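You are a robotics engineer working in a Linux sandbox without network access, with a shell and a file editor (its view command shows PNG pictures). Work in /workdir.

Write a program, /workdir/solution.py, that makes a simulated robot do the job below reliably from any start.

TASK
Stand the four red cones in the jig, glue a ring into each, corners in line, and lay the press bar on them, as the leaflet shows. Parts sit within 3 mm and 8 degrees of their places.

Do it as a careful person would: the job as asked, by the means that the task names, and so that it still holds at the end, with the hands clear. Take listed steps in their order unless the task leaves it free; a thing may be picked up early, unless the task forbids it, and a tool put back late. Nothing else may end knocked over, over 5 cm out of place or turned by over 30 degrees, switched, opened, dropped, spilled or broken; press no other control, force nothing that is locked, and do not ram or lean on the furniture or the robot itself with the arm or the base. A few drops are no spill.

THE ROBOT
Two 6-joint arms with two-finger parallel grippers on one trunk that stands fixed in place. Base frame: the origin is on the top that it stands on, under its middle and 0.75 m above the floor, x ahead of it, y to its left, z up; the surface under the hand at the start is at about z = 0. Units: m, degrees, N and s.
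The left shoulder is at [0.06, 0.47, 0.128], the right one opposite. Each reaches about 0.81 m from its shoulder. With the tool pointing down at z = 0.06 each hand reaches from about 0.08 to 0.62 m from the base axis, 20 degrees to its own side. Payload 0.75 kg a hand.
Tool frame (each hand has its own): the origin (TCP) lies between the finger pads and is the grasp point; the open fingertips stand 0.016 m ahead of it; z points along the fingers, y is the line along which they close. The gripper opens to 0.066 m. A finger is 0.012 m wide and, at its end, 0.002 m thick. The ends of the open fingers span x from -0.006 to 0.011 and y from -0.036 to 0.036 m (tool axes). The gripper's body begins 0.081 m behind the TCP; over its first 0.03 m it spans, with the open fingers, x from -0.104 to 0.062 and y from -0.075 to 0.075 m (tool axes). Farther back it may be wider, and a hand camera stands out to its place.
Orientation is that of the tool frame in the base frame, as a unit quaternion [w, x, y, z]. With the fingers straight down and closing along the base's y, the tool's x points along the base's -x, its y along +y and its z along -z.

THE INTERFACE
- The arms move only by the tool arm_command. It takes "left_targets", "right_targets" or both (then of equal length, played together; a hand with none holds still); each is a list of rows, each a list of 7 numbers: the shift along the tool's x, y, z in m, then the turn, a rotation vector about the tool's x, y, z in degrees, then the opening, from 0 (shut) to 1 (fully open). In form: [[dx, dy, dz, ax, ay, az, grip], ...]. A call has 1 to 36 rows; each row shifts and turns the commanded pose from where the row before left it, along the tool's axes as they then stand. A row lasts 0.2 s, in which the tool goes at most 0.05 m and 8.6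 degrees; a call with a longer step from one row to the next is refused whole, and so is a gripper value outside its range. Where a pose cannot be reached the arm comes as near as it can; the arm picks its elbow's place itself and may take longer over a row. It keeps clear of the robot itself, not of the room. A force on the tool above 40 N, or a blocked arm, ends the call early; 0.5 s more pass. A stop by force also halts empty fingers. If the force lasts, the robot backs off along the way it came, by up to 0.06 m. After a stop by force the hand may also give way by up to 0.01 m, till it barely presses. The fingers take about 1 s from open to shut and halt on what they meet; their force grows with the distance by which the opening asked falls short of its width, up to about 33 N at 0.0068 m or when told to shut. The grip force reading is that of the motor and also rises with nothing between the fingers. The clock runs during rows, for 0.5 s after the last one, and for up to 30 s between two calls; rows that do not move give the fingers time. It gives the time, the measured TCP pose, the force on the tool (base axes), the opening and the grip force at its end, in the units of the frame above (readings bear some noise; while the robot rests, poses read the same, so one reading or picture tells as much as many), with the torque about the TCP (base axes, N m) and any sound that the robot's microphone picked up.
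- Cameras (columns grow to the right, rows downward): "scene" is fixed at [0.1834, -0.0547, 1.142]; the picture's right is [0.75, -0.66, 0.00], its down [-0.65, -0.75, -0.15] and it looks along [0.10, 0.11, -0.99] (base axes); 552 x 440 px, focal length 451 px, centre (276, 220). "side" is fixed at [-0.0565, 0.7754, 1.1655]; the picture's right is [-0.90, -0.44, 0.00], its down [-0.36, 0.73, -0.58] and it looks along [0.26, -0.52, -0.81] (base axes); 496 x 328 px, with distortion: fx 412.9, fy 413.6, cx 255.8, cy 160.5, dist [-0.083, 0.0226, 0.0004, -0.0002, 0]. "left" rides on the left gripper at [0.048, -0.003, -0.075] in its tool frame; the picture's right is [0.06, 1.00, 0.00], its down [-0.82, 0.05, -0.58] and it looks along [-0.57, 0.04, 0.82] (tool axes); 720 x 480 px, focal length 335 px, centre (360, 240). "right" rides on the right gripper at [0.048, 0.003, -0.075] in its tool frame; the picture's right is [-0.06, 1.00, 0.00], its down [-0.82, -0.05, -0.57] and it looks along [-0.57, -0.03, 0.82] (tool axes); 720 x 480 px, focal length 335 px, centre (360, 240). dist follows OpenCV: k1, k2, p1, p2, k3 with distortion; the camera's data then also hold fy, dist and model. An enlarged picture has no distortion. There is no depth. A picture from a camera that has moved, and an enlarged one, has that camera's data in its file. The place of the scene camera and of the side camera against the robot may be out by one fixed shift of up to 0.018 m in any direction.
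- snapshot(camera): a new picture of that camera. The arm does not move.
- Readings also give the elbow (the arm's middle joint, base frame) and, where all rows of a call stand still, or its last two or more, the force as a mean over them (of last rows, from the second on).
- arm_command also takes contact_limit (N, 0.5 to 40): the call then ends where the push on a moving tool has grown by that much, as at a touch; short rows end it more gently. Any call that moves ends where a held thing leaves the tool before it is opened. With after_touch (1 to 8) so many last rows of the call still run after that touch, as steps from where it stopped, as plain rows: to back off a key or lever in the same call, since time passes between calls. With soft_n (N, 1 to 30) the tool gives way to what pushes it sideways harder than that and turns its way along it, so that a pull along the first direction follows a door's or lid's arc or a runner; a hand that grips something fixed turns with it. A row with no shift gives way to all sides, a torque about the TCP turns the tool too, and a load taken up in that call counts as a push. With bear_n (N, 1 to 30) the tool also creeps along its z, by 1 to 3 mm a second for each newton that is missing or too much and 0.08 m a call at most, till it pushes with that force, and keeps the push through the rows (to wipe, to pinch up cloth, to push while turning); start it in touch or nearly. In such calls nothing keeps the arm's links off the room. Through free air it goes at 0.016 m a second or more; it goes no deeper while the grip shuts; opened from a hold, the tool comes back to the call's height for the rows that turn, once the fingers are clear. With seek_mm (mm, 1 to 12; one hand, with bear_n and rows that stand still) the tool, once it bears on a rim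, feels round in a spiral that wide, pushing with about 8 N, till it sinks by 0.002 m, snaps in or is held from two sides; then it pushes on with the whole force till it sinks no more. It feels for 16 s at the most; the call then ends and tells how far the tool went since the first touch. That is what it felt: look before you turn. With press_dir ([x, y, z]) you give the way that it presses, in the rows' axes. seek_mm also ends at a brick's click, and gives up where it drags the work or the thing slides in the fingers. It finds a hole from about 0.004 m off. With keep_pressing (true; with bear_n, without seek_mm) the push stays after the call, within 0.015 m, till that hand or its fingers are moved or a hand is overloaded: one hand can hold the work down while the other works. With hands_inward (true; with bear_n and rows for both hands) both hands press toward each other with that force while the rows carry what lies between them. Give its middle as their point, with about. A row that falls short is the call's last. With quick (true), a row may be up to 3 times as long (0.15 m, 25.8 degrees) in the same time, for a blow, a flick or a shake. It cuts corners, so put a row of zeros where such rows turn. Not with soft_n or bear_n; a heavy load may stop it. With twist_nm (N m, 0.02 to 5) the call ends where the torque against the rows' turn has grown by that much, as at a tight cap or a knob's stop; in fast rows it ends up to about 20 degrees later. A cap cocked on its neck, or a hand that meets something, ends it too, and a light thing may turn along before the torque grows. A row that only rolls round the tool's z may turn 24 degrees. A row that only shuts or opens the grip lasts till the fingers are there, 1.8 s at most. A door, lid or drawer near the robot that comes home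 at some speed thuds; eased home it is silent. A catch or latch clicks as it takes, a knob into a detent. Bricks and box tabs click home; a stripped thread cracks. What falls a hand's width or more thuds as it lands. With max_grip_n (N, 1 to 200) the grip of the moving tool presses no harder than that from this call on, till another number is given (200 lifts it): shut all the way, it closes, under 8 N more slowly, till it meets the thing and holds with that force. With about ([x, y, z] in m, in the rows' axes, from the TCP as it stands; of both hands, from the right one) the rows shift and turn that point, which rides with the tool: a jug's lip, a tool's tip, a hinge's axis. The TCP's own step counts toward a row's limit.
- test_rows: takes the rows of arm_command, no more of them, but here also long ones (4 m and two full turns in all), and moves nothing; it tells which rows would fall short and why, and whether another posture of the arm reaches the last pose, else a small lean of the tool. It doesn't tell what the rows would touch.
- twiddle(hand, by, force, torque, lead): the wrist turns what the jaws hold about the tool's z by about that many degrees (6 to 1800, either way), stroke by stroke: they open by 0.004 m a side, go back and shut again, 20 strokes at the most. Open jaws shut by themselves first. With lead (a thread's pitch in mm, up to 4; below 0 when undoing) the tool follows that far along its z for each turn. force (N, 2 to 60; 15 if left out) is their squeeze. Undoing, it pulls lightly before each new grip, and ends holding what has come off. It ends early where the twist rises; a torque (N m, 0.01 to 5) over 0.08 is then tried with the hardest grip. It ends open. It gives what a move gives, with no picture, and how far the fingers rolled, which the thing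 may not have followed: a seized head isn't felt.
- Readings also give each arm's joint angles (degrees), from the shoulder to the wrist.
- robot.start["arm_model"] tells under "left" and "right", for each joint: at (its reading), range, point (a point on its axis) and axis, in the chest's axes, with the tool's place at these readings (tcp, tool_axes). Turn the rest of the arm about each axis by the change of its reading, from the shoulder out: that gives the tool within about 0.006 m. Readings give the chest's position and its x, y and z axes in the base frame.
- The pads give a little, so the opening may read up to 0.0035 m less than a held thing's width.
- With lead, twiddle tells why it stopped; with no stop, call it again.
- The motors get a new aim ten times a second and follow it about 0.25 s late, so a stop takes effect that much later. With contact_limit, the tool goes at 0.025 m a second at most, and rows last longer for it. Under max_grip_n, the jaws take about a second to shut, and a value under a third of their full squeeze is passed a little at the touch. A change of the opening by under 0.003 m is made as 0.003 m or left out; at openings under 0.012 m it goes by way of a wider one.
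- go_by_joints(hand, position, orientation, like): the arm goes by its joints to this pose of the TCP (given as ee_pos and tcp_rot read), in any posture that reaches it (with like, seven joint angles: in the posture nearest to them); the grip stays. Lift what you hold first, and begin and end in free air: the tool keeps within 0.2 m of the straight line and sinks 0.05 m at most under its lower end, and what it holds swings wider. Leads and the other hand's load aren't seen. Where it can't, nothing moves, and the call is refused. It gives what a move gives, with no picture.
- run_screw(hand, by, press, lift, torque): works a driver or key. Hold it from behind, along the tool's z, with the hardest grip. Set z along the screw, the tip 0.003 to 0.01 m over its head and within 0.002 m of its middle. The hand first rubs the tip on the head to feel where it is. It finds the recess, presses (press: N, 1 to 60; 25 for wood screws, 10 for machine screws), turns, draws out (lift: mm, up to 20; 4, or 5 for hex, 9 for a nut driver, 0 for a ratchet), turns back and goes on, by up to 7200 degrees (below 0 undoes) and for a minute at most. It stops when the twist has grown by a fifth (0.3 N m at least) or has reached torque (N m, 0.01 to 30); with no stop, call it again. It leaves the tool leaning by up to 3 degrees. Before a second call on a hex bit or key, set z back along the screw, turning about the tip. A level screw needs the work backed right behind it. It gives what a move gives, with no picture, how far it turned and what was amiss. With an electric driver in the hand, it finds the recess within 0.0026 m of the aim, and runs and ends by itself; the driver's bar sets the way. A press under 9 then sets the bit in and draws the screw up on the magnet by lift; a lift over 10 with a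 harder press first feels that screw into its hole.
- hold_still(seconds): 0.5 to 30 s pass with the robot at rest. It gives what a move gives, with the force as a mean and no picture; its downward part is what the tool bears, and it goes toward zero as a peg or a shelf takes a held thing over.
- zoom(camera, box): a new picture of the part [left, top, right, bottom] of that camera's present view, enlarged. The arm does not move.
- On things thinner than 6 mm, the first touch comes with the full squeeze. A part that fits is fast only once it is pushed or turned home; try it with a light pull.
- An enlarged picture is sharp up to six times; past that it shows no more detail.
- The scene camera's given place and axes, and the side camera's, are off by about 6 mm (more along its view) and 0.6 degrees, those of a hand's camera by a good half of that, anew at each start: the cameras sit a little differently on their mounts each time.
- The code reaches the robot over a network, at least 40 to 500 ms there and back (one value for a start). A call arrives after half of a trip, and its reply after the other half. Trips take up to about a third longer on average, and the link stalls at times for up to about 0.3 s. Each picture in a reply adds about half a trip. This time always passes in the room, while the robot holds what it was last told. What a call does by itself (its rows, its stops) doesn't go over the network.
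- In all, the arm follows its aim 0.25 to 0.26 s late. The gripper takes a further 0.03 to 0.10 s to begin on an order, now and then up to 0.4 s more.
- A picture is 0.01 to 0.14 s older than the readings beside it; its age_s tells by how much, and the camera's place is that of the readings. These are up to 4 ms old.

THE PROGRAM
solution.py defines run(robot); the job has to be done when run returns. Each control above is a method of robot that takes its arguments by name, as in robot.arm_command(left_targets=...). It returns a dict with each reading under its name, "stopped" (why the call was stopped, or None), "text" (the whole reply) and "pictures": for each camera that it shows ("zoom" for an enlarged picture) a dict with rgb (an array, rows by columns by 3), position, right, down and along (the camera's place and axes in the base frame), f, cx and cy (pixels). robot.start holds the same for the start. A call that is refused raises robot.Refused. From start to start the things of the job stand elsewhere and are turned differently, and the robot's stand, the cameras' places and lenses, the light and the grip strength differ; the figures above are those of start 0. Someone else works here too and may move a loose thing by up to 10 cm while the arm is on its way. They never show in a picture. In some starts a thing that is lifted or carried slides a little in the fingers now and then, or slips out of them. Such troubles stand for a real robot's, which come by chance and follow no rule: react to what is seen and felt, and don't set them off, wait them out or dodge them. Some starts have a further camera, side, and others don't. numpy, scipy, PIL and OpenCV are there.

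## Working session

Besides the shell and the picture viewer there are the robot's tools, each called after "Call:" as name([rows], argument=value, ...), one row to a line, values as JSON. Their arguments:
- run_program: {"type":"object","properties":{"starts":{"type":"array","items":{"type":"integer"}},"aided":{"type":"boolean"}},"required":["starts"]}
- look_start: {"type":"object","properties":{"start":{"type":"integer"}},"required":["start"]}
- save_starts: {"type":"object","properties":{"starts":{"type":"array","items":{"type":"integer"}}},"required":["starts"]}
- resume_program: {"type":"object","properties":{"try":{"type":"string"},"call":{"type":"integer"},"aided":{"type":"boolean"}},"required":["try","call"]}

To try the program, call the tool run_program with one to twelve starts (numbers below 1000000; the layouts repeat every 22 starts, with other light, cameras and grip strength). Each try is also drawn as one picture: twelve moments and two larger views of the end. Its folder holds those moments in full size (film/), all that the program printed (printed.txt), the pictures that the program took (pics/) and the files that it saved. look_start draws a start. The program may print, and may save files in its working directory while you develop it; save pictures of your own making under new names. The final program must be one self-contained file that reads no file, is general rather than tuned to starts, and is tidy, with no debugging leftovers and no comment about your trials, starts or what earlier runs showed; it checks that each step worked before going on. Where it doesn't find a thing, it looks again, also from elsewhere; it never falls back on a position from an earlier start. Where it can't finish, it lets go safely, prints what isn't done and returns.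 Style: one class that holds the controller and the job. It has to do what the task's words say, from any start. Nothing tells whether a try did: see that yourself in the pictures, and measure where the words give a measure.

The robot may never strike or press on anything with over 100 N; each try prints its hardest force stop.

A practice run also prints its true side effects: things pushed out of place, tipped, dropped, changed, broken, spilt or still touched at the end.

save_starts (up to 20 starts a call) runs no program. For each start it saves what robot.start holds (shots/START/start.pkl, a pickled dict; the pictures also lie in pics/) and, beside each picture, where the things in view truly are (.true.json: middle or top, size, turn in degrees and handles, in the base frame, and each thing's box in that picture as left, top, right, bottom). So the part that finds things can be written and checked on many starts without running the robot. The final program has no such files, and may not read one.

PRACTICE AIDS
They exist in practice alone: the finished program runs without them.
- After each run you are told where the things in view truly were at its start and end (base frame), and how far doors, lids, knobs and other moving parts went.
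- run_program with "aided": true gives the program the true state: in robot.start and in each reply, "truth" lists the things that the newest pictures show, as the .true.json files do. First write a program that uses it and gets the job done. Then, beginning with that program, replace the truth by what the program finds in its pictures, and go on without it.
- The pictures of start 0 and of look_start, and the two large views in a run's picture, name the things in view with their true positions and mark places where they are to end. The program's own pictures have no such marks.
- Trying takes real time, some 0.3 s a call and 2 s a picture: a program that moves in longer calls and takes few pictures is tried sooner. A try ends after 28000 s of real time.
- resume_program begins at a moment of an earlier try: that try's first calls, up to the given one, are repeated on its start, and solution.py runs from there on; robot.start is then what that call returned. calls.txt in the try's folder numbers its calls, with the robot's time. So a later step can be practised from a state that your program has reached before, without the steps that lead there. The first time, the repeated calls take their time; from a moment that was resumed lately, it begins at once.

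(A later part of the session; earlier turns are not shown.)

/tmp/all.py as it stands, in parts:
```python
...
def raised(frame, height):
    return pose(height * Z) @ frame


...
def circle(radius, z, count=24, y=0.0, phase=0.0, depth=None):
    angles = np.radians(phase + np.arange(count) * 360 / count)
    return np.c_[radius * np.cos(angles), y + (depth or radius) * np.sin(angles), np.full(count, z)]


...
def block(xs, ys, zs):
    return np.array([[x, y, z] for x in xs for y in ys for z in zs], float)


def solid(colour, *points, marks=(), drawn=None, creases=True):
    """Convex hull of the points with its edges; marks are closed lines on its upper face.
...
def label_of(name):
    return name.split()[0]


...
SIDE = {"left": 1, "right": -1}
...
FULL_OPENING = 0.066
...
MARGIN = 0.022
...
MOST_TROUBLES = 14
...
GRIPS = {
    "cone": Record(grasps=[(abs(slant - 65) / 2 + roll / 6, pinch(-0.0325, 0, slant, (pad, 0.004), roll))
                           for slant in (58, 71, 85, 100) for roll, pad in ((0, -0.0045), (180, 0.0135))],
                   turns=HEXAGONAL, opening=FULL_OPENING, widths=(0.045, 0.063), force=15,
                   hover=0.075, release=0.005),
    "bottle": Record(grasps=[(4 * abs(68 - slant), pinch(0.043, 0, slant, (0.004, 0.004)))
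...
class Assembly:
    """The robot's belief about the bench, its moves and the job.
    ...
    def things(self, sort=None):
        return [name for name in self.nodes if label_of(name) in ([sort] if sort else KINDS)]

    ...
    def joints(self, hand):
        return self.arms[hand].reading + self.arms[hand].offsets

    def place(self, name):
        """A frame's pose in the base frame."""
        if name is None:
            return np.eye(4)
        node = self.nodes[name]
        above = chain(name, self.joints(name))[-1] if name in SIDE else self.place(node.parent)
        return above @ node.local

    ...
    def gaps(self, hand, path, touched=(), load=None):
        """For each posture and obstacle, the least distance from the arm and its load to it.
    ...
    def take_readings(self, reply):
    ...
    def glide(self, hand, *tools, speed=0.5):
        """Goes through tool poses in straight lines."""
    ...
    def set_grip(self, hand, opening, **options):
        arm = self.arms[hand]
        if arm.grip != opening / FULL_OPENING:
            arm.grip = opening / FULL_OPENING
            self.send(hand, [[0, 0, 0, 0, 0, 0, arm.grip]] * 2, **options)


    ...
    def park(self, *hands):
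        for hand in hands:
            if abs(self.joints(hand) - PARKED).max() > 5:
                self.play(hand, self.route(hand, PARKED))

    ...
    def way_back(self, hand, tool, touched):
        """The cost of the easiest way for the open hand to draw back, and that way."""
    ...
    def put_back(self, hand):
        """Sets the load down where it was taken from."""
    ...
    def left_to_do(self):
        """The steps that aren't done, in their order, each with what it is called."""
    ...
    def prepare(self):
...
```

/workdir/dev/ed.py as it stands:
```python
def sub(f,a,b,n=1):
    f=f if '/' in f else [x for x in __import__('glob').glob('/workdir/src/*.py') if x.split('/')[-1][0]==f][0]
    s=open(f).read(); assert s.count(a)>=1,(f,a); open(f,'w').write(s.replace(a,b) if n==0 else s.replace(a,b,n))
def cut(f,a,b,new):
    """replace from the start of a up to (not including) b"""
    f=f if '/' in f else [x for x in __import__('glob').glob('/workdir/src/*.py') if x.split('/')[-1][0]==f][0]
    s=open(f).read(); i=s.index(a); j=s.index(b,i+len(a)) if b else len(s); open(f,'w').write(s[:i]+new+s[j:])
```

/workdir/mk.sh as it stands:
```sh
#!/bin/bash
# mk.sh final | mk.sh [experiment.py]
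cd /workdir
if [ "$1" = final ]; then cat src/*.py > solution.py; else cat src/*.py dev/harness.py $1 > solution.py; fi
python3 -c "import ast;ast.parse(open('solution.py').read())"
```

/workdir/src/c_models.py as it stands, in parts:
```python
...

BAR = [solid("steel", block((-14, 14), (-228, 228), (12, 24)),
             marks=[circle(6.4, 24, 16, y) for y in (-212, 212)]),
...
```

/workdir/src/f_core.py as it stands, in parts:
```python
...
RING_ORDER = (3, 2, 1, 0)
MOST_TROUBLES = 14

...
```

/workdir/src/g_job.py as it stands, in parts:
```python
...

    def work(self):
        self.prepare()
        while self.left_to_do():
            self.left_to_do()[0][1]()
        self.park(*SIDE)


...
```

View /workdir/v/a.png

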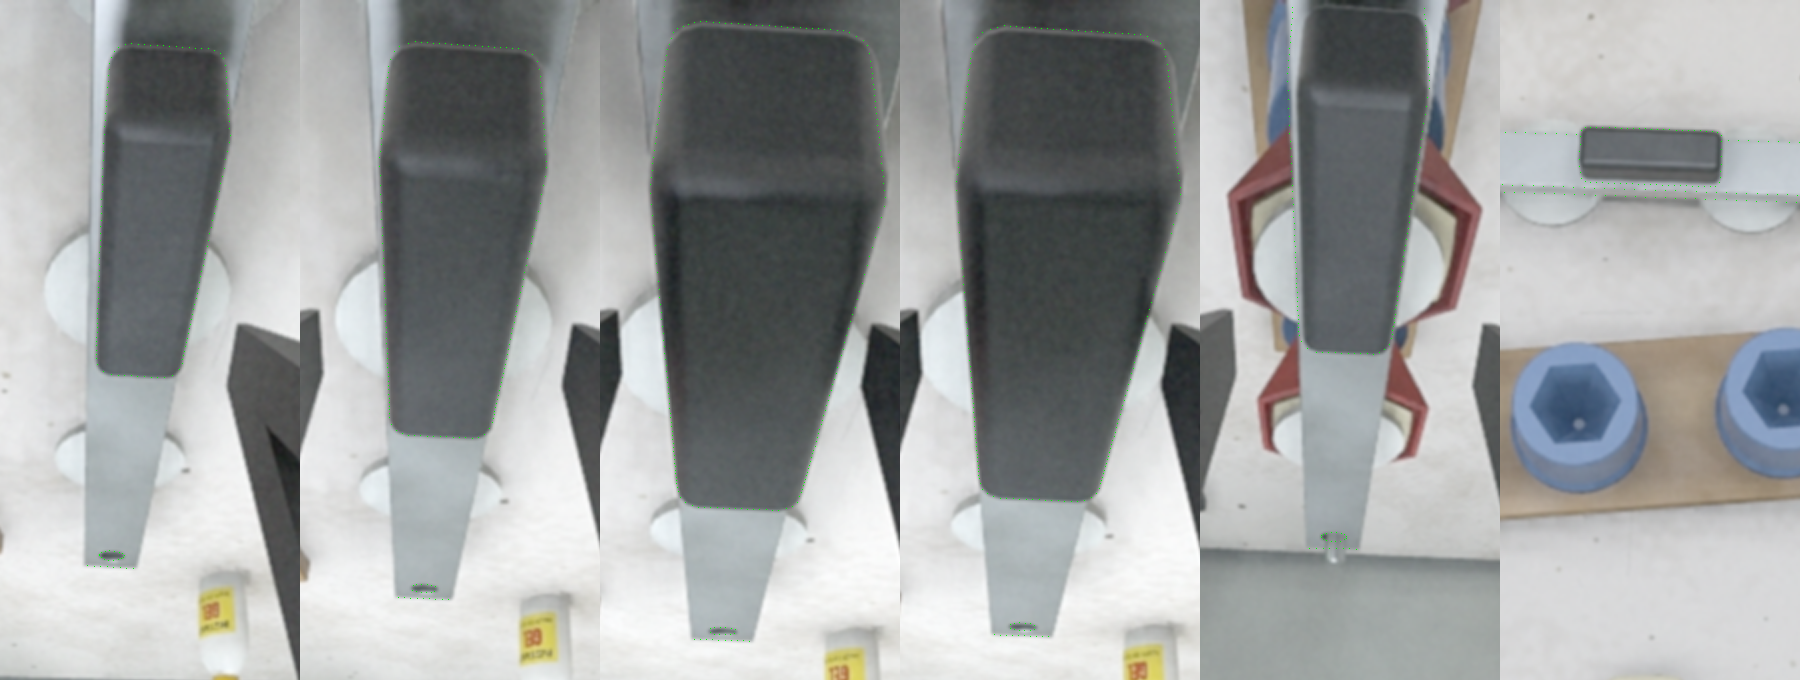

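```bash
cd /workdir && cat > /tmp/e.py <<'EOF'
exec(open('/workdir/dev/ed.py').read())
cut('c','BAR = [solid','BAR += ','''BAR = [solid("steel", block((-13.8, 13.8), (-228, 228), (12, 24)),
             marks=[circle(6.4, 24, 16, y) for y in (-212, 212)]),
       solid("slate", *(block((x - 11, 11 - x), (y - 34.8, 34.8 - y), (24, 48 - z))
                        for x, y, z in {*itertools.permutations((0, 3.3, 3.3)),
                                        *itertools.permutations((1, 1, 3.3))}), creases=False)]
''')
cut('g','    def work(self)',None,'''    def recover(self):
        """After a trouble: draws the hands back, puts back what they hold and parks them."""
        self.take_readings(self.robot.hold_still(seconds=1.0))
        for hand, arm in self.arms.items():
            if arm.load and arm.width < GRIPS[label_of(arm.load)].widths[0] / 2:
                del self.nodes[arm.load]
                arm.load = None
            if arm.load:
                self.glide(hand, raised(self.place(hand), 0.05))
                self.put_back(hand)
            elif self.gaps(hand, self.joints(hand)).min() < MARGIN:
                self.set_grip(hand, max(arm.grip * FULL_OPENING, min(arm.width + 0.012, FULL_OPENING)))
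                self.glide(hand, *self.way_back(hand, self.place(hand), (*self.things(), "bench"))[1])
        self.park(*SIDE)

    def work(self):
        self.prepare()
        troubles, mended = 0, True
        while self.left_to_do() and troubles < MOST_TROUBLES:
            try:
                if not mended:
                    self.recover()
                    mended = True
                self.left_to_do()[0][1]()
            except (RuntimeError, self.robot.Refused) as trouble:
                print("Trying again:", trouble)
                troubles, mended = troubles + 1, False
        self.park(*SIDE)
        for step, _ in self.left_to_do():
            print("Not done:", step)


def run(robot):
    Assembly(robot).work()
''')
sub('f','MOST_TROUBLES = 14','MOST_TROUBLES = 5')
EOF
python3 /tmp/e.py; ./mk.sh
```

```text
(no output)
```

Call:
run_program(starts=[0,3,6,7,12,15], aided=true)

```text
start 0: the program ran to its end; ended at 571 s after 413 calls; force stops 0; side effects: none; picture: runs/024_start0/film.png
truly, at the start (base frame, m): red cone middle [0.27, 0.284, 0.018], turned 95.0 degrees; cream ring middle [0.182, -0.262, 0.008], turned 92.0 degrees; red cone middle [0.27, 0.396, 0.018], turned 86.0 degrees; cream ring middle [0.185, -0.372, 0.008], turned -83.0 degrees; red cone middle [0.4, 0.286, 0.018], turned 84.0 degrees; cream ring middle [0.506, -0.364, 0.008], turned 15.0 degrees; red cone middle [0.4, 0.394, 0.018], turned 93.0 degrees; cream ring middle [0.386, -0.395, 0.008], turned 18.0 degrees; press bar middle [0.405, -0.015, 0.024], turned -93.0 degrees; gel glue bottle middle [0.354, -0.291, 0.054], turned -110.0 degrees
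truly, at the end (base frame, m): red cone middle [0.283, 0.12, 0.067], turned 90.0 degrees; cream ring middle [0.283, -0.08, 0.109], turned 30.0 degrees; red cone middle [0.283, -0.08, 0.067], turned 90.0 degrees; cream ring middle [0.283, -0.18, 0.109], turned -30.0 degrees; red cone middle [0.283, 0.02, 0.067], turned 90.0 degrees; cream ring middle [0.283, 0.12, 0.109], turned 30.0 degrees; red cone middle [0.283, -0.18, 0.067], turned 30.0 degrees; cream ring middle [0.283, 0.02, 0.109], turned 90.0 degrees; press bar middle [0.284, -0.029, 0.141], turned -90.0 degrees; gel glue bottle middle [0.357, -0.291, 0.054], turned -117.0 degrees
Trying again: the right arm was stopped: out of reach

start 3: the program ran to its end; ended at 584 s after 545 calls; force stops 0; side effects: none; picture: runs/024_start3/film.png
truly, at the start (base frame, m): red cone middle [0.27, 0.284, 0.018], turned 95.0 degrees; cream ring middle [0.262, -0.551, 0.008], turned -120.0 degrees; red cone middle [0.27, 0.396, 0.018], turned 86.0 degrees; cream ring middle [0.092, -0.165, 0.008], turned 15.0 degrees; red cone middle [0.4, 0.286, 0.018], turned 84.0 degrees; cream ring middle [0.392, -0.394, 0.008], turned 175.0 degrees; red cone middle [0.4, 0.394, 0.018], turned 93.0 degrees; cream ring middle [0.23, -0.387, 0.008], turned -62.0 degrees; press bar middle [0.378, -0.034, 0.024], turned -90.0 degrees; gel glue bottle middle [0.35, -0.31, 0.054], turned -92.0 degrees; brown roof middle [0.323, 0.756, 0.05], turned -60.0 degrees
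truly, at the end (base frame, m): red cone middle [0.283, 0.12, 0.067], turned 90.0 degrees; cream ring middle [0.283, -0.08, 0.109], turned 30.0 degrees; red cone middle [0.283, -0.08, 0.067], turned -30.0 degrees; cream ring middle [0.283, 0.02, 0.109], turned 30.0 degrees; red cone middle [0.283, 0.02, 0.067], turned 90.0 degrees; cream ring middle [0.283, 0.12, 0.109], turned 149.0 degrees; red cone middle [0.283, -0.18, 0.067], turned 30.0 degrees; cream ring middle [0.23, -0.387, 0.008], turned -62.0 degrees; press bar middle [0.378, -0.034, 0.024], turned -90.0 degrees; gel glue bottle middle [0.353, -0.308, 0.054], turned -81.0 degrees
Trying again: the ring 3 is not where it should be
Trying again: the left arm can't reach there
Trying again: the left arm can't reach there
Trying again: the left arm can't reach there
Trying again: the left arm can't reach there
Not done: set a ring into cone 2
Not done: set a ring into cone 1
Not done: lay the press bar on the rings

start 6: the program ran to its end; ended at 677 s after 558 calls; force stops 0; side effects: none; picture: runs/024_start6/film.png
truly, at the start (base frame, m): red cone middle [0.27, 0.234, 0.018], turned 95.0 degrees; cream ring middle [0.082, -0.274, 0.008], turned -137.0 degrees; red cone middle [0.27, 0.346, 0.018], turned 86.0 degrees; cream ring middle [0.525, -0.454, 0.008], turned 98.0 degrees; red cone middle [0.4, 0.236, 0.018], turned 84.0 degrees; cream ring middle [0.346, -0.396, 0.008], turned 36.0 degrees; red cone middle [0.4, 0.344, 0.018], turned 93.0 degrees; cream ring middle [0.182, -0.186, 0.008], turned -79.0 degrees; press bar middle [0.428, -0.056, 0.024], turned -94.0 degrees; gel glue bottle middle [0.538, -0.293, 0.054], turned -105.0 degrees
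truly, at the end (base frame, m): red cone middle [0.283, -0.03, 0.067], turned 90.0 degrees; cream ring middle [0.283, -0.13, 0.109], turned -149.0 degrees; red cone middle [0.283, -0.13, 0.067], turned -30.0 degrees; cream ring middle [0.283, -0.03, 0.109], turned -90.0 degrees; red cone middle [0.283, 0.07, 0.067], turned 90.0 degrees; cream ring middle [0.283, 0.07, 0.109], turned 90.0 degrees; red cone middle [0.455, -0.142, 0.02], turned -37.0 degrees; cream ring middle [0.279, -0.216, 0.072], turned 5.0 degrees; press bar middle [0.428, -0.056, 0.024], turned -94.0 degrees; brown roof middle [0.323, 0.706, 0.05], turned -60.0 degrees
Trying again: the right arm can't reach there
Trying again: the ring 3 doesn't sit right
Trying again: the left arm can't reach there
Trying again: the ring 3 is not where it should be
Trying again: the left arm can't reach there
Not done: set a ring into cone 1
Not done: lay the press bar on the rings

start 7: the program ran to its end; ended at 588 s after 435 calls; force stops 0; side effects: none; picture: runs/024_start7/film.png
truly, at the start (base frame, m): red cone middle [0.22, 0.284, 0.018], turned 95.0 degrees; cream ring middle [0.48, -0.334, 0.008], turned -136.0 degrees; red cone middle [0.22, 0.396, 0.018], turned 86.0 degrees; cream ring middle [0.364, -0.354, 0.008], turned 49.0 degrees; red cone middle [0.35, 0.286, 0.018], turned 84.0 degrees; cream ring middle [0.163, -0.356, 0.008], turned -71.0 degrees; red cone middle [0.35, 0.394, 0.018], turned 93.0 degrees; cream ring middle [0.081, -0.122, 0.008], turned 34.0 degrees; press bar middle [0.347, -0.03, 0.024], turned -87.0 degrees; gel glue bottle middle [0.466, -0.22, 0.054], turned -53.0 degrees
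truly, at the end (base frame, m): red cone middle [0.233, 0.12, 0.067], turned 90.0 degrees; cream ring middle [0.233, -0.08, 0.109], turned -30.0 degrees; red cone middle [0.233, -0.08, 0.067], turned -30.0 degrees; cream ring middle [0.233, 0.02, 0.109], turned 91.0 degrees; red cone middle [0.233, 0.02, 0.067], turned -30.0 degrees; cream ring middle [0.163, -0.356, 0.008], turned -71.0 degrees; red cone middle [0.233, -0.18, 0.067], turned -30.0 degrees; cream ring middle [0.233, 0.12, 0.109], turned 90.0 degrees; press bar middle [0.347, -0.03, 0.024], turned -87.0 degrees
Trying again: the right arm was stopped: out of reach
Trying again: the ring 4 is not where it should be
Trying again: the left arm can't reach there
Trying again: the left arm can't reach there
Trying again: the left arm can't reach there
Not done: set a ring into cone 2
Not done: set a ring into cone 1
Not done: lay the press bar on the rings

start 12: the program ran to its end; ended at 583 s after 418 calls; force stops 1, the hardest at 49 N; side effects: none; picture: runs/024_start12/film.png
truly, at the start (base frame, m): red cone middle [0.22, 0.234, 0.018], turned 95.0 degrees; cream ring middle [0.082, -0.233, 0.008], turned -175.0 degrees; red cone middle [0.22, 0.346, 0.018], turned 86.0 degrees; cream ring middle [0.213, -0.491, 0.008], turned 170.0 degrees; red cone middle [0.35, 0.236, 0.018], turned 84.0 degrees; cream ring middle [0.322, -0.376, 0.008], turned 120.0 degrees; red cone middle [0.35, 0.344, 0.018], turned 93.0 degrees; cream ring middle [0.433, -0.465, 0.008], turned 38.0 degrees; press bar middle [0.348, -0.058, 0.024], turned -91.0 degrees; brown roof middle [0.273, 0.706, 0.05], turned -60.0 degrees; gel glue bottle middle [0.476, -0.293, 0.054], turned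 -106.0 degrees; grey battlement middle [0.178, 0.725, 0.029], turned -90.0 degrees
truly, at the end (base frame, m): red cone middle [0.233, -0.03, 0.067], turned -30.0 degrees; cream ring middle [0.233, -0.23, 0.109], turned -150.0 degrees; red cone middle [0.233, -0.13, 0.067], turned -30.0 degrees; cream ring middle [0.233, -0.13, 0.109], turned -90.0 degrees; red cone middle [0.233, 0.07, 0.067], turned 91.0 degrees; cream ring middle [0.233, -0.03, 0.109], turned -150.0 degrees; red cone middle [0.233, -0.23, 0.067], turned 30.0 degrees; cream ring middle [0.233, 0.07, 0.109], turned 151.0 degrees; press bar middle [0.233, -0.081, 0.141], turned -90.0 degrees; brown roof middle [0.273, 0.706, 0.05], turned -60.0 degrees
Trying again: the left arm was stopped: stopped in row 5 (left hand): the force on the tool passed its limit at 49 N (the readings are from after the stop); the commanded pose is now the measured one

start 15: the program ran to its end; ended at 570 s after 432 calls; force stops 0; side effects: none; picture: runs/024_start15/film.png
truly, at the start (base frame, m): red cone middle [0.22, 0.334, 0.018], turned 95.0 degrees; cream ring middle [0.216, -0.335, 0.008], turned -80.0 degrees; red cone middle [0.22, 0.446, 0.018], turned 86.0 degrees; cream ring middle [0.02, -0.318, 0.008], turned -59.0 degrees; red cone middle [0.35, 0.336, 0.018], turned 84.0 degrees; cream ring middle [0.125, -0.12, 0.008], turned -112.0 degrees; red cone middle [0.35, 0.444, 0.018], turned 93.0 degrees; cream ring middle [0.41, -0.443, 0.008], turned -89.0 degrees; press bar middle [0.359, 0.036, 0.024], turned -91.0 degrees; gel glue bottle middle [0.372, -0.248, 0.054], turned -70.0 degrees
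truly, at the end (base frame, m): red cone middle [0.233, 0.07, 0.067], turned 90.0 degrees; cream ring middle [0.233, -0.03, 0.109], turned -30.0 degrees; red cone middle [0.233, -0.03, 0.067], turned -30.0 degrees; cream ring middle [0.233, -0.13, 0.109], turned 90.0 degrees; red cone middle [0.233, 0.17, 0.067], turned 91.0 degrees; cream ring middle [0.233, 0.17, 0.109], turned -149.0 degrees; red cone middle [0.233, -0.13, 0.067], turned -30.0 degrees; cream ring middle [0.233, 0.07, 0.109], turned -30.0 degrees; press bar middle [0.359, 0.036, 0.024], turned -91.0 degrees; gel glue bottle middle [0.373, -0.249, 0.054], turned -80.0 degrees
Trying again: the ring 2 is not where it should be
Trying again: the ring 3 is not where it should be
Trying again: the left arm can't reach there
Trying again: the left arm can't reach there
Trying again: the left arm can't reach there
Not done: set a ring into cone 1
Not done: lay the press bar on the rings
```

```bash
cd /workdir && ls && wc -l src/*.py dev/harness.py && cat src/a_head.py src/b_geom.py src/c_models.py
```

```text
dev
lg
mk.sh
pics
runs
shots
solution.py
src
start0
v
   15 src/a_head.py
   82 src/b_geom.py
  162 src/c_models.py
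  280 src/d_vision.py
  108 src/e_arm.py
  516 src/f_core.py
  363 src/g_job.py
  108 dev/harness.py
 1634 total
"""Stand four cones in the jig, glue a ring into each and lay the press bar on them.

Every part is found by fitting the edges of a solid model to the pictures. The same fits
calibrate the arms, whose readings differ from where the hands truly are.
Lengths are in metres, angles in degrees; a twist is three degrees and three millimetres.
"""
import itertools
from functools import partial
from types import SimpleNamespace as Record

import cv2
import numpy as np
from scipy.spatial import ConvexHull
from scipy.spatial.transform import Rotation

# ---------------------------------------------------------------- geometry

X, Y, Z = np.eye(3)
inv = np.linalg.inv
norm = np.linalg.norm


def turn(vector):
    """Rotation matrix of a rotation vector."""
    return Rotation.from_rotvec(np.asarray(vector, float), degrees=True).as_matrix()


def rotvec(matrix):
    return Rotation.from_matrix(matrix[:3, :3]).as_rotvec(degrees=True)


def pose(position=(0, 0, 0), rotation=np.eye(3)):
    frame = np.eye(4)
    frame[:3, :3], frame[:3, 3] = rotation, position
    return frame


def spin(vector):
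    return pose(rotation=turn(vector))


def carry(frame, points):
    return np.asarray(points) @ frame[:3, :3].T + frame[:3, 3]


def from_twist(twist):
    return pose(np.asarray(twist[3:]) / 1000, turn(twist[:3]))


def to_twist(frame):
    return np.r_[rotvec(frame), frame[:3, 3] * 1000]


def adjoint(frame):
    """Maps a small twist from the given frame into its parent."""
    rotation = frame[:3, :3]
    lever = np.cross(frame[:3, 3] * 1000 * np.pi / 180, rotation.T).T
    return np.block([[rotation, np.zeros((3, 3))], [lever, rotation]])


def spread(*sigmas):
    """Covariance of independent errors."""
    return np.diag(np.square(np.maximum(sigmas, 1e-3)))


def heading(vector):
    return np.degrees(np.arctan2(vector[1], vector[0]))


def angle_between(a, b):
    return np.degrees(np.arctan2(norm(np.cross(a, b)), np.dot(a, b)))


def wrap(angle, period=360.0):
    return (angle + period / 2) % period - period / 2


def tool_axes(yaw, pitch=0.0, roll=0.0):
    """Fingers down, leant forward by pitch toward the heading yaw, then rolled."""
    return turn(yaw * Z) @ turn((180 - pitch) * Y) @ turn(roll * Z)


def raised(frame, height):
    return pose(height * Z) @ frame


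def ramp(value, low, high):
    return np.clip((value - low) / (high - low), 0, 1)


def between(first, last, count):
    """So many poses along the straight way from the first to the last, which is among them."""
    shift, swing = last[:3, 3] - first[:3, 3], rotvec(inv(first) @ last)
    return [pose(first[:3, 3] + share * shift, first[:3, :3] @ turn(share * swing))
            for share in np.arange(1, count + 1) / count]


# ---------------------------------------------------------------- solid models (given in mm)

def circle(radius, z, count=24, y=0.0, phase=0.0, depth=None):
    angles = np.radians(phase + np.arange(count) * 360 / count)
    return np.c_[radius * np.cos(angles), y + (depth or radius) * np.sin(angles), np.full(count, z)]


def hexagon(radius, z, y=0.0):
    """Corners on the y axis, flats facing x."""
    return circle(radius, z, 6, y, 30)


def block(xs, ys, zs):
    return np.array([[x, y, z] for x in xs for y in ys for z in zs], float)


def solid(colour, *points, marks=(), drawn=None, creases=True):
    """Convex hull of the points with its edges; marks are closed lines on its upper face.

    drawn picks, by their two ends, the edges that are modelled well enough to be fitted.
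    Without creases, only the outline and the marks are.
    """
    points = np.vstack(points)
    hull = ConvexHull(points)
    normals = hull.equations[:, :3]
    ends, sides = [], []
    for face, corners in enumerate(hull.simplices):
        for k, other in enumerate(hull.neighbors[face]):
            edge = points[np.delete(corners, k)]
            if other > face and normals[face] @ normals[other] < 0.99999:
                if drawn is None or drawn(edge):
                    ends.append(edge)
                    sides.append((normals[face], normals[other]))
    creased = [creases and a @ b < 0.8 for a, b in sides]
    for line in marks:
        ends += list(np.stack([line, np.roll(line, -1, 0)], 1))
        sides += [(Z, Z)] * len(line)
        creased += [True] * len(line)
    return Record(colour=colour, ends=np.reshape(ends, (-1, 2, 3)) / 1000,
                  sides=np.reshape(sides, (-1, 2, 3)), creased=np.array(creased, bool),
                  planes=np.unique(hull.equations.round(6), axis=0) / [1, 1, 1, 1000],
                  corners=points / 1000)


SOCKET_Y = np.array([-0.15, -0.05, 0.05, 0.15])
SOCKET_TOP, PIN_Y, PIN_TOP = 0.0645, 0.212, 0.155
JIG = [solid("brown", block((-42, 42), (-235, 235), (0, 12)), drawn=lambda e: e[:, 2].min() > 1)]
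JIG += [solid("blue", circle(33.6, 12, y=y), circle(29.1, 64.5, y=y),
              marks=[hexagon(21.6, 64.5, y)], drawn=lambda e: e[:, 2].max() > 13)
        for y in SOCKET_Y * 1000]
JIG += [solid("any", circle(5, 22, 16, y), circle(5, 153, 16, y), circle(4, 155, 16, y),
              drawn=lambda e: e[:, 2].max() > 23) for y in (-212, 212)]
JIG += [solid("any", circle(11, 12, y=y), circle(11, 22, y=y), drawn=lambda e: e[:, 2].max() > 13)
        for y in (-212, 212)]

# The cone's origin is the middle of its mouth, its tip on -z.
CONE = [solid("red", hexagon(41, 0), hexagon(2.3, -99))]
CONE_LYING = pose((0, 0, 0.0336), turn(71.3 * Y))

RING = [solid("cream", circle(15, 0), *(circle(radius, z, 6, phase=phase) for z in (14.5, 16)
                                        for radius, phase in ((29.8, 10), (32.6, 30), (29.8, 50))),
              marks=[circle(13.6, 5.2, 16)], drawn=lambda e: e[:, 2].min() > 14, creases=False)]

BAR = [solid("steel", block((-13.8, 13.8), (-228, 228), (12, 24)),
             marks=[circle(6.4, 24, 16, y) for y in (-212, 212)]),
       solid("slate", *(block((x - 11, 11 - x), (y - 34.8, 34.8 - y), (24, 48 - z))
                        for x, y, z in {*itertools.permutations((0, 3.3, 3.3)),
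                                        *itertools.permutations((1, 1, 3.3))}), creases=False)]
BAR += [solid("any", circle(27, 0, y=y), circle(27, 2, y=y), circle(10, 10, y=y),
              drawn=lambda e: False) for y in SOCKET_Y * 1000]

BOTTLE = [solid("any", circle(17, 0, depth=11.5), circle(17, 50, depth=11.5), circle(6.8, 63),
                drawn=lambda e: e[:, 2].max() < 1 or np.ptp(e[:, 2]) > 1),
          solid("yellow", circle(7.4, 63, 16), circle(7.4, 72, 16), circle(3.4, 75.4, 16)),
          solid("yellow", circle(3.4, 75.4, 12), circle(0.7, 108, 12))]
NOZZLE = pose((0, 0, 0.108))
HOLES = np.array([[0, -PIN_Y, 0.012], [0, PIN_Y, 0.012]])
CLOSE_UPS = {"bottle": [NOZZLE[:3, 3]], "bar": HOLES}


# What stands round the work: the robot's own pole and bases, and, from the jig, the bench's walls.
FLOOR = [solid("any", block((-300, 1000), (-1200, 1200), (-100, 0)))]
STAND = [solid("any", circle(radius, 0, 12), circle(radius, top, 12))
         for radius, top in ((24, 1100), (55, 40))]
BASE = [solid("any", circle(radius, 0, 12), circle(radius, top, 12))
        for radius, top in ((100, 22), (62, 165))]
# An arm refuses to bring its hand, by its own readings, into this room round its base.
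NO_ENTRY = [solid("any", circle(radius, 0), circle(radius, top))
            for radius, top in ((122, 73), (65, 205))]
WALLS = [solid("any", block((-700, 600), (-800, -625), (-100, 1000))),
         solid("any", block((430, 600), (-800, 1200), (-100, 1000)))]
LEAFLET = [solid("any", block((225, 430), (-310, 310), [0]), block((345, 430), (-310, 310), [250]))]


def edge_balls(parts):
    """Small balls along a model's outline, to stand for it while it is carried."""
    points = []
    for part in parts:
        for corner, other in itertools.combinations(part.corners[::1 + len(part.corners) // 14], 2):
            points += list(np.linspace(corner, other, 2 + int(norm(other - corner) / 0.02)))
    points = np.array(points)
    outermost = np.argsort(-norm(points - points.mean(0), axis=1))
    _, first = np.unique((points[outermost] / 0.02).round(), axis=0, return_index=True)
    return np.c_[points[outermost][first], np.full(len(first), 0.001)]


def kind(parts, count, colour, height, radius, headings, rest=np.eye(4), usual=0.75, least=30,
         rough=0.004):
    """A sort of thing. It shows as a patch of a colour, at a height and of a radius.

    rest is its pose on the bench under that patch, headings the turns to try, and usual the
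    share of its edges that a good fit finds. A view must show at least so many points of them.
    rough is the share by which its distance, judged by its size, may be out.
    """
    return Record(parts=parts, count=count, colour=colour, height=height, radius=radius, rest=rest,
                  headings=headings, usual=usual, least=least, rough=rough, balls=edge_balls(parts))


KINDS = {
    "jig": kind(JIG, 1, "blue", 0.05, 0.03, (0,), pose((0, 0.05, 0)), usual=0.7),
    "cone": kind(CONE, 4, "red", 0.03, 0.03, sorted(range(-180, 180, 24), key=abs),
                 pose((0.027, 0, 0)) @ CONE_LYING),
    "bar": kind(BAR, 1, "slate", 0.045, 0.014, sorted(range(-90, 90, 10), key=abs), usual=0.7),
    "ring": kind(RING, 4, "cream", 0.015, 0.028, (0, 20, 40), least=20, rough=0.015),
    "bottle": kind(BOTTLE, 1, "yellow", 0.055, 0.009, (90, 45, 135, 0), usual=0.65, least=10,
                   rough=0.06),
}


def label_of(name):
    return name.split()[0]


def kind_of(name):
    return KINDS[label_of(name)]


def names_of(label):
    count = KINDS[label].count
    return [label] if count == 1 else [f"{label} {k + 1}" for k in range(count)]


def mirrored(width, colour, points, **options):
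    """A pair of finger solids at an opening, in the tool frame."""
    points = np.array(points, float) + [0, width * 500, 0]
    return [solid(colour, points * [1, side, 1], **options) for side in (-1, 1)]


def fingertips(width):
    """The outline of the fingers' ends."""
    points = [[8.9, 0, 16], [-1.1, 0, 16], [8.9, 1.5, 16], [-1.1, 1.5, 16],
              [-10.6, 0, -45], [-10.6, 20, -45], [18.6, 0, -30], [18.6, 20, -30]]
    return mirrored(width, "dark", points, drawn=lambda e: e[:, 2].max() > 0, creases=False)


def finger_shadow(width):
    """A little more than the fingers cover in their camera's picture."""
    return mirrored(width, "dark", np.vstack([block((-2.3, 10), (-1, 2.5), [17]),
                                              block((-13, 21), (-1, 21), [-30]),
                                              block((-17, 29), (-1, 21), [-62])]))
```

```bash
cd /workdir && cat src/d_vision.py
```

```text
# ---------------------------------------------------------------- pictures

def camera_pose(picture):
    axes = np.array([picture["right"], picture["down"], picture["along"]]).T
    return pose(picture["position"], Rotation.from_matrix(axes).as_matrix())


def lens_of(picture):
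    return dict(f=picture["f"], centre=np.array([picture["cx"], picture["cy"]]),
                size=np.array(picture["rgb"].shape[1::-1]))


def white_of(picture):
    """Colour of the bench in a picture, scaled to a mean of one."""
    view = Record(frame=camera_pose(picture), **lens_of(picture))
    rgb = cv2.blur(picture["rgb"].astype(np.float32), (5, 5))[::4, ::4]
    pixels = np.dstack(np.meshgrid(np.arange(rgb.shape[1]), np.arange(rgb.shape[0]))) * 4.0
    spots = on_plane(view, pixels.reshape(-1, 2), 0.0)
    bench = rgb.reshape(-1, 3)[(abs(spots[:, 0] - 0.28) < 0.24) & (abs(spots[:, 1]) < 0.56)]
    if len(bench) < 200:
        bench = rgb.reshape(-1, 3)
    bench = bench[bench.sum(1) >= np.percentile(bench.sum(1), 60)]
    white = np.median(bench / bench.mean(1, keepdims=True), axis=0)
    return white.astype(np.float32)


def make_view(picture, white, frame):
    """A picture scaled so that the bench is about (1, 1, 1), with its camera."""
    rgb = cv2.GaussianBlur(picture["rgb"].astype(np.float32), (0, 0), 0.9) / white
    level = max(np.percentile(rgb[::4, ::4].mean(2), 80), 110.0)
    return Record(rgb=(rgb / level).astype(np.float32), frame=frame, maps={},
                  balls=np.zeros((0, 4)), **lens_of(picture))


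def colour_score(colour, rgb):
    """How well pixels match a named colour, from 0 to 1."""
    logs = np.log(rgb + 0.027)
    red, blue, level = logs[..., 0] - logs[..., 1], logs[..., 2] - logs[..., 1], rgb.mean(-1)
    lit = ramp(level, 0.16, 0.28)
    if colour == "red":
        return ramp(red, 0.3, 0.55) * ramp(blue, -0.4, -0.25)
    if colour == "blue":
        return ramp(blue - red, 0.18, 0.33) * ramp(level, 0.08, 0.16)
    if colour == "brown":
        return ramp(red, 0.05, 0.13) * ramp(-blue, 0.05, 0.13) * ramp(-red, -0.55, -0.35) * lit
    if colour == "cream":
        return ramp(-blue, 0.08, 0.15) * ramp(-red, -0.15, -0.09) * ramp(blue, -0.6, -0.45) * lit
    if colour == "yellow":
        return ramp(-blue, 0.4, 0.65) * ramp(-red, -0.5, -0.35) * lit
    if colour == "steel":
        bluish = ramp(blue - red, 0.02, 0.07) * ramp(red - blue, -0.33, -0.22)
        return np.maximum(bluish * ramp(level, 0.25, 0.4), ramp(level, 1.12, 1.25))
    if colour == "slate":
        return ramp(-level, -0.8, -0.55) * ramp(-abs(blue - red), -0.35, -0.25)
    if colour == "white":
        return ramp(-red, -0.3, -0.18) * ramp(blue, -0.3, -0.18) * ramp(level, 0.35, 0.5)
    if colour == "dark":
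        return ramp(-rgb.max(-1), -0.55, -0.33)
    return np.ones_like(level)


def colour_map(view, colour):
    if colour not in view.maps:
        view.maps[colour] = colour_score(colour, view.rgb)
    return view.maps[colour]


def project(view, points):
    """Pixels of points given in the camera's frame."""
    return points[..., :2] / np.maximum(points[..., 2:], 1e-3) * view.f + view.centre


def pixel_of(view, points):
    return project(view, carry(inv(view.frame), points))


def on_plane(view, pixels, height):
    """Where the rays through the pixels meet a level plane."""
    pixels = np.atleast_2d(pixels)
    rays = np.c_[(pixels - view.centre) / view.f, np.ones(len(pixels))] @ view.frame[:3, :3].T
    origin = view.frame[:3, 3]
    return origin + rays * ((height - origin[2]) / np.minimum(rays[:, 2:], -1e-6))


def in_picture(view, pixels, border=3):
    return ((pixels > border) & (pixels < view.size - border)).all(-1)


def look_up(image, pixels):
    pixels = (pixels - 0.5).astype(np.float32)
    return cv2.remap(image, pixels[..., 0], pixels[..., 1], cv2.INTER_LINEAR,
                     borderMode=cv2.BORDER_REPLICATE)


def hidden(part, points, eye):
    """Which points the part hides from the eye; all in the part's frame."""
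    near = points @ part.planes[:, :3].T + part.planes[:, 3] + 2e-4
    far = part.planes[:, :3] @ eye + part.planes[:, 3] + 2e-4
    crossing = near / np.where(near == far, 1e-9, near - far)
    enter = np.where(near > 0, np.where(far < 0, crossing, 2), 0).max(1)
    leave = np.where((near <= 0) & (far > 0), crossing, 1).min(1)
    return enter < leave


def behind_balls(view, points):
    """Which points, given in the camera's frame, the balls that stand for the arms hide."""
    distance = norm(points, axis=1, keepdims=True)
    ahead = points / distance @ view.balls[:, :3].T
    aside = (view.balls[:, :3] ** 2).sum(1) - ahead ** 2
    return ((aside < view.balls[:, 3] ** 2) & (ahead > 0) & (ahead < distance)).any(1)


def visible_edges(view, parts, relative, blockers=(), step=5.0):
    """Points along the edges that the camera sees of a model at a pose relative to it.

    blockers are pairs of another model and its pose relative to the camera.
    """
    eye = inv(relative)[:3, 3]
    points, normals, outer, owner = [], [], [], []
    for index, part in enumerate(parts):
        facing = np.einsum("ejk,ek->ej", part.sides, eye - part.ends[:, 0]) > 0
        rim = facing[:, 0] != facing[:, 1]
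        ends = carry(relative, part.ends)
        keep = (rim | (facing.all(1) & part.creased)) & (ends[..., 2].min(1) > 0.015)
        pixels = project(view, ends[keep])
        along = pixels[:, 1] - pixels[:, 0]
        length = norm(along, axis=1) + 1e-9
        across = along[:, ::-1] * [1, -1] / length[:, None]
        middle = part.corners.mean(0)
        inward = project(view, carry(relative, 0.98 * part.ends[keep, 0] + 0.02 * middle))
        across *= np.where((across * (inward - pixels[:, 0])).sum(1) > 0, -1, 1)[:, None]
        counts = np.clip(length / step, 1, 90).astype(int) * (length > 1)
        edge = np.repeat(np.arange(len(counts)), counts)
        share = (np.arange(len(edge)) - np.repeat(np.cumsum(counts) - counts, counts) + 0.5)
        share = (share / counts[edge])[:, None]
        points.append(part.ends[keep][edge, 0] * (1 - share) + part.ends[keep][edge, 1] * share)
        normals.append(across[edge])
        outer.append(rim[keep][edge])
        owner.append(np.full(len(edge), index))
    points, normals, outer, owner = map(np.concatenate, (points, normals, outer, owner))
    seen = in_picture(view, project(view, carry(relative, points)))
    seen &= ~behind_balls(view, carry(relative, points))
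    for index, part in enumerate(parts):
        seen[seen] = ~hidden(part, points[seen], eye) | (owner[seen] == index)
    for others, place in blockers:
        theirs = carry(inv(place) @ relative, points)
        for part in others:
            seen[seen] = ~hidden(part, theirs[seen], inv(place)[:3, 3])
    colours = np.array([part.colour for part in parts])[owner[seen]]
    return Record(points=points[seen], normals=normals[seen], outer=outer[seen], colours=colours)


def edge_evidence(view, edges, pixels, reach):
    """Strength of a fitting edge in the picture at offsets along each point's normal."""
    offsets = np.arange(-reach - 3, reach + 3.01, 0.5)
    lines = pixels[:, None] + offsets[:, None] * edges.normals[:, None]
    sideways = edges.normals[:, None, ::-1] * [1.5, -1.5]
    profile = sum(look_up(view.rgb, lines + k * sideways) for k in (-1, 0, 1)) / 3
    logs = np.log(profile + 0.15)
    change = logs[:, 7:-5] - logs[:, 5:-7]
    grey = change.mean(2, keepdims=True)
    slope = np.sqrt(grey[..., 0] ** 2 + 6 * ((change - grey) ** 2).sum(2))
    match = np.ones(profile.shape[:2], np.float32)
    for colour in set(edges.colours):
        match[edges.colours == colour] = colour_score(colour, profile[edges.colours == colour])
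    inside, outside = match[:, :-12], match[:, 12:]
    plain = (edges.colours == "any")[:, None]
    fitting = np.where(edges.outer[:, None], inside * (1 - 0.7 * outside),
                       0.7 * np.maximum(inside, outside))
    return offsets[6:-6], slope, np.where(plain, 0.5, fitting)


def match_edges(view, edges, pixels, reach):
    """The offset of the picture's edge from each point, and a weight for it."""
    offsets, slope, fitting = edge_evidence(view, edges, pixels, reach)
    strength = slope / (slope + 0.04) * (0.08 + 0.92 * fitting)
    peak = (slope[:, 1:-1] >= slope[:, 2:]) & (slope[:, 1:-1] > slope[:, :-2])
    score = peak * strength[:, 1:-1] * np.exp(-0.5 * (offsets[1:-1] / reach) ** 2)
    best, rows = score.argmax(1) + 1, np.arange(len(pixels))
    before, top, after = (slope[rows, best + k] for k in (-1, 0, 1))
    shift = np.clip(0.25 * (before - after) / np.minimum(before - 2 * top + after, -1e-6), -1, 1)
    return offsets[best] + shift, strength[rows, best] * (score.max(1) > 0.03)


def best_shift(view, edges, pixels, reach):
    """The shift in the picture, within reach, that lays the model's outline on its colour."""
    stride = max(1.5, reach / 22)
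    steps = np.arange(-reach, reach + 0.1, stride)
    shifts = np.dstack(np.meshgrid(steps, steps)).reshape(-1, 2)
    score = np.zeros(len(shifts))
    for colour in set(edges.colours) - {"any"}:
        pick = np.nonzero((edges.colours == colour) & edges.outer)[0]
        if len(pick):
            thin = 1 + len(pick) // 150
            pick = pick[::thin]
            image = cv2.GaussianBlur(colour_map(view, colour), (0, 0), stride)
            spots = pixels[pick] + shifts[:, None]
            gap = edges.normals[pick] * (1.5 + 1.5 * stride)
            score += thin * (look_up(image, spots - gap) - look_up(image, spots + gap)).sum(1)
    score *= 1 - 0.3 * (shifts ** 2).sum(1) / reach ** 2
    return shifts[score.argmax()], stride


def pixel_motion(view, relative, points):
    """Derivative of the points' pixels by a twist of the model."""
    base = project(view, carry(relative, points))
    moved = [project(view, carry(relative @ from_twist(0.01 * e), points)) for e in np.eye(6)]
    return (np.stack(moved, 2) - base[..., None]) * 100


def fit_once(view, parts, guess, doubt, blockers, start, slack):
    """One run of the edge fit, from coarse to fine, begun at the pose start."""
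    lost = Record(share=0.0, count=0, merit=0.0)
    edges = visible_edges(view, parts, start, blockers)
    if len(edges.points) < 12:
        return lost
    prior, relative = inv(doubt), start
    motion = pixel_motion(view, start, edges.points)
    sigma = np.sqrt(np.median(np.einsum("nik,kl,nil->n", motion, doubt, motion)))
    reach = float(np.clip(slack * sigma, 3, 110))
    if reach > 7:
        shift, stride = best_shift(view, edges, project(view, carry(start, edges.points)), reach)
        mean = motion.mean(0)
        gain = doubt @ mean.T @ inv(mean @ doubt @ mean.T + np.eye(2))
        relative = start @ from_twist(gain @ shift)
        reach = min(reach, 6 + 2 * stride + reach / 10)
    for _ in range(16):
        edges = visible_edges(view, parts, relative, blockers)
        if len(edges.points) < 12:
            return lost
        pixels = project(view, carry(relative, edges.points))
        offsets, weights = match_edges(view, edges, pixels, np.ceil(reach))
        slopes = np.einsum("ni,nik->nk", edges.normals, pixel_motion(view, relative, edges.points))
        strayed, step = to_twist(inv(guess) @ relative), np.zeros(6)
        for scale in (1.0, 0.5, 0.3, 0.25):
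            misses = offsets - slopes @ step
            trust = weights / (1 + (misses / max(scale * reach, 0.6)) ** 2) ** 2
            information = (slopes.T * trust) @ slopes * 0.5
            step = np.linalg.solve(information + prior,
                                   0.5 * slopes.T @ (trust * offsets) - prior @ strayed)
        relative = relative @ from_twist(step)
        moved = np.sqrt(np.mean((slopes @ step) ** 2))
        if reach <= 2 and moved < 0.15:
            break
        reach = max(2, reach * (0.75 if moved < reach / 5 else 0.9))
    found = (abs(offsets - slopes @ step) < 1.3) & (weights > 0.12)
    return Record(relative=relative, information=information, pull=prior @ (strayed + step),
                  share=float(found.mean()), count=int(found.sum()), merit=float(trust.mean()))


def fit_model(view, parts, guess, doubt, blockers=(), good=0.7, tries=6, slack=2.5):
    """Fits a model's edges to the view, from a guess of its pose relative to the camera.

    doubt is the guess's covariance, as a twist of the model. Gives the pose, what the picture
    tells there (curvature and slope of the likelihood) and the share of the edges found.
    """
    best = fit_once(view, parts, guess, doubt, blockers, guess, slack)
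    strays = np.random.default_rng(0).standard_normal((tries // 2, 6)) @ np.linalg.cholesky(doubt).T
    for stray in np.stack([strays, -strays], 1).reshape(-1, 6):
        if best.share >= good:
            break
        other = fit_once(view, parts, guess, doubt, blockers, guess @ from_twist(stray), slack)
        if other.merit * other.count > best.merit * best.count:
            best = other
    return best


def colour_spots(view, colour, height, radius):
    """Places on the bench, best first, where a patch of that colour and size lies."""
    cell = 0.004
    xs, ys = np.meshgrid(np.arange(-0.05, 0.66, cell), np.arange(-0.7, 0.62, cell))
    plane = np.dstack([xs, ys, np.full(xs.shape, height)])
    pixels = pixel_of(view, plane)
    plan = look_up(colour_map(view, colour), pixels) * in_picture(view, pixels, 0)
    near, far = (cv2.GaussianBlur(plan, (0, 0), k * radius / cell) for k in (0.7, 1.6))
    patch = near - far
    peaks = (patch > 0.07) & (patch >= cv2.dilate(patch, np.ones((11, 11))))
    return plane[peaks][np.argsort(-patch[peaks])] * [1, 1, 0]
```

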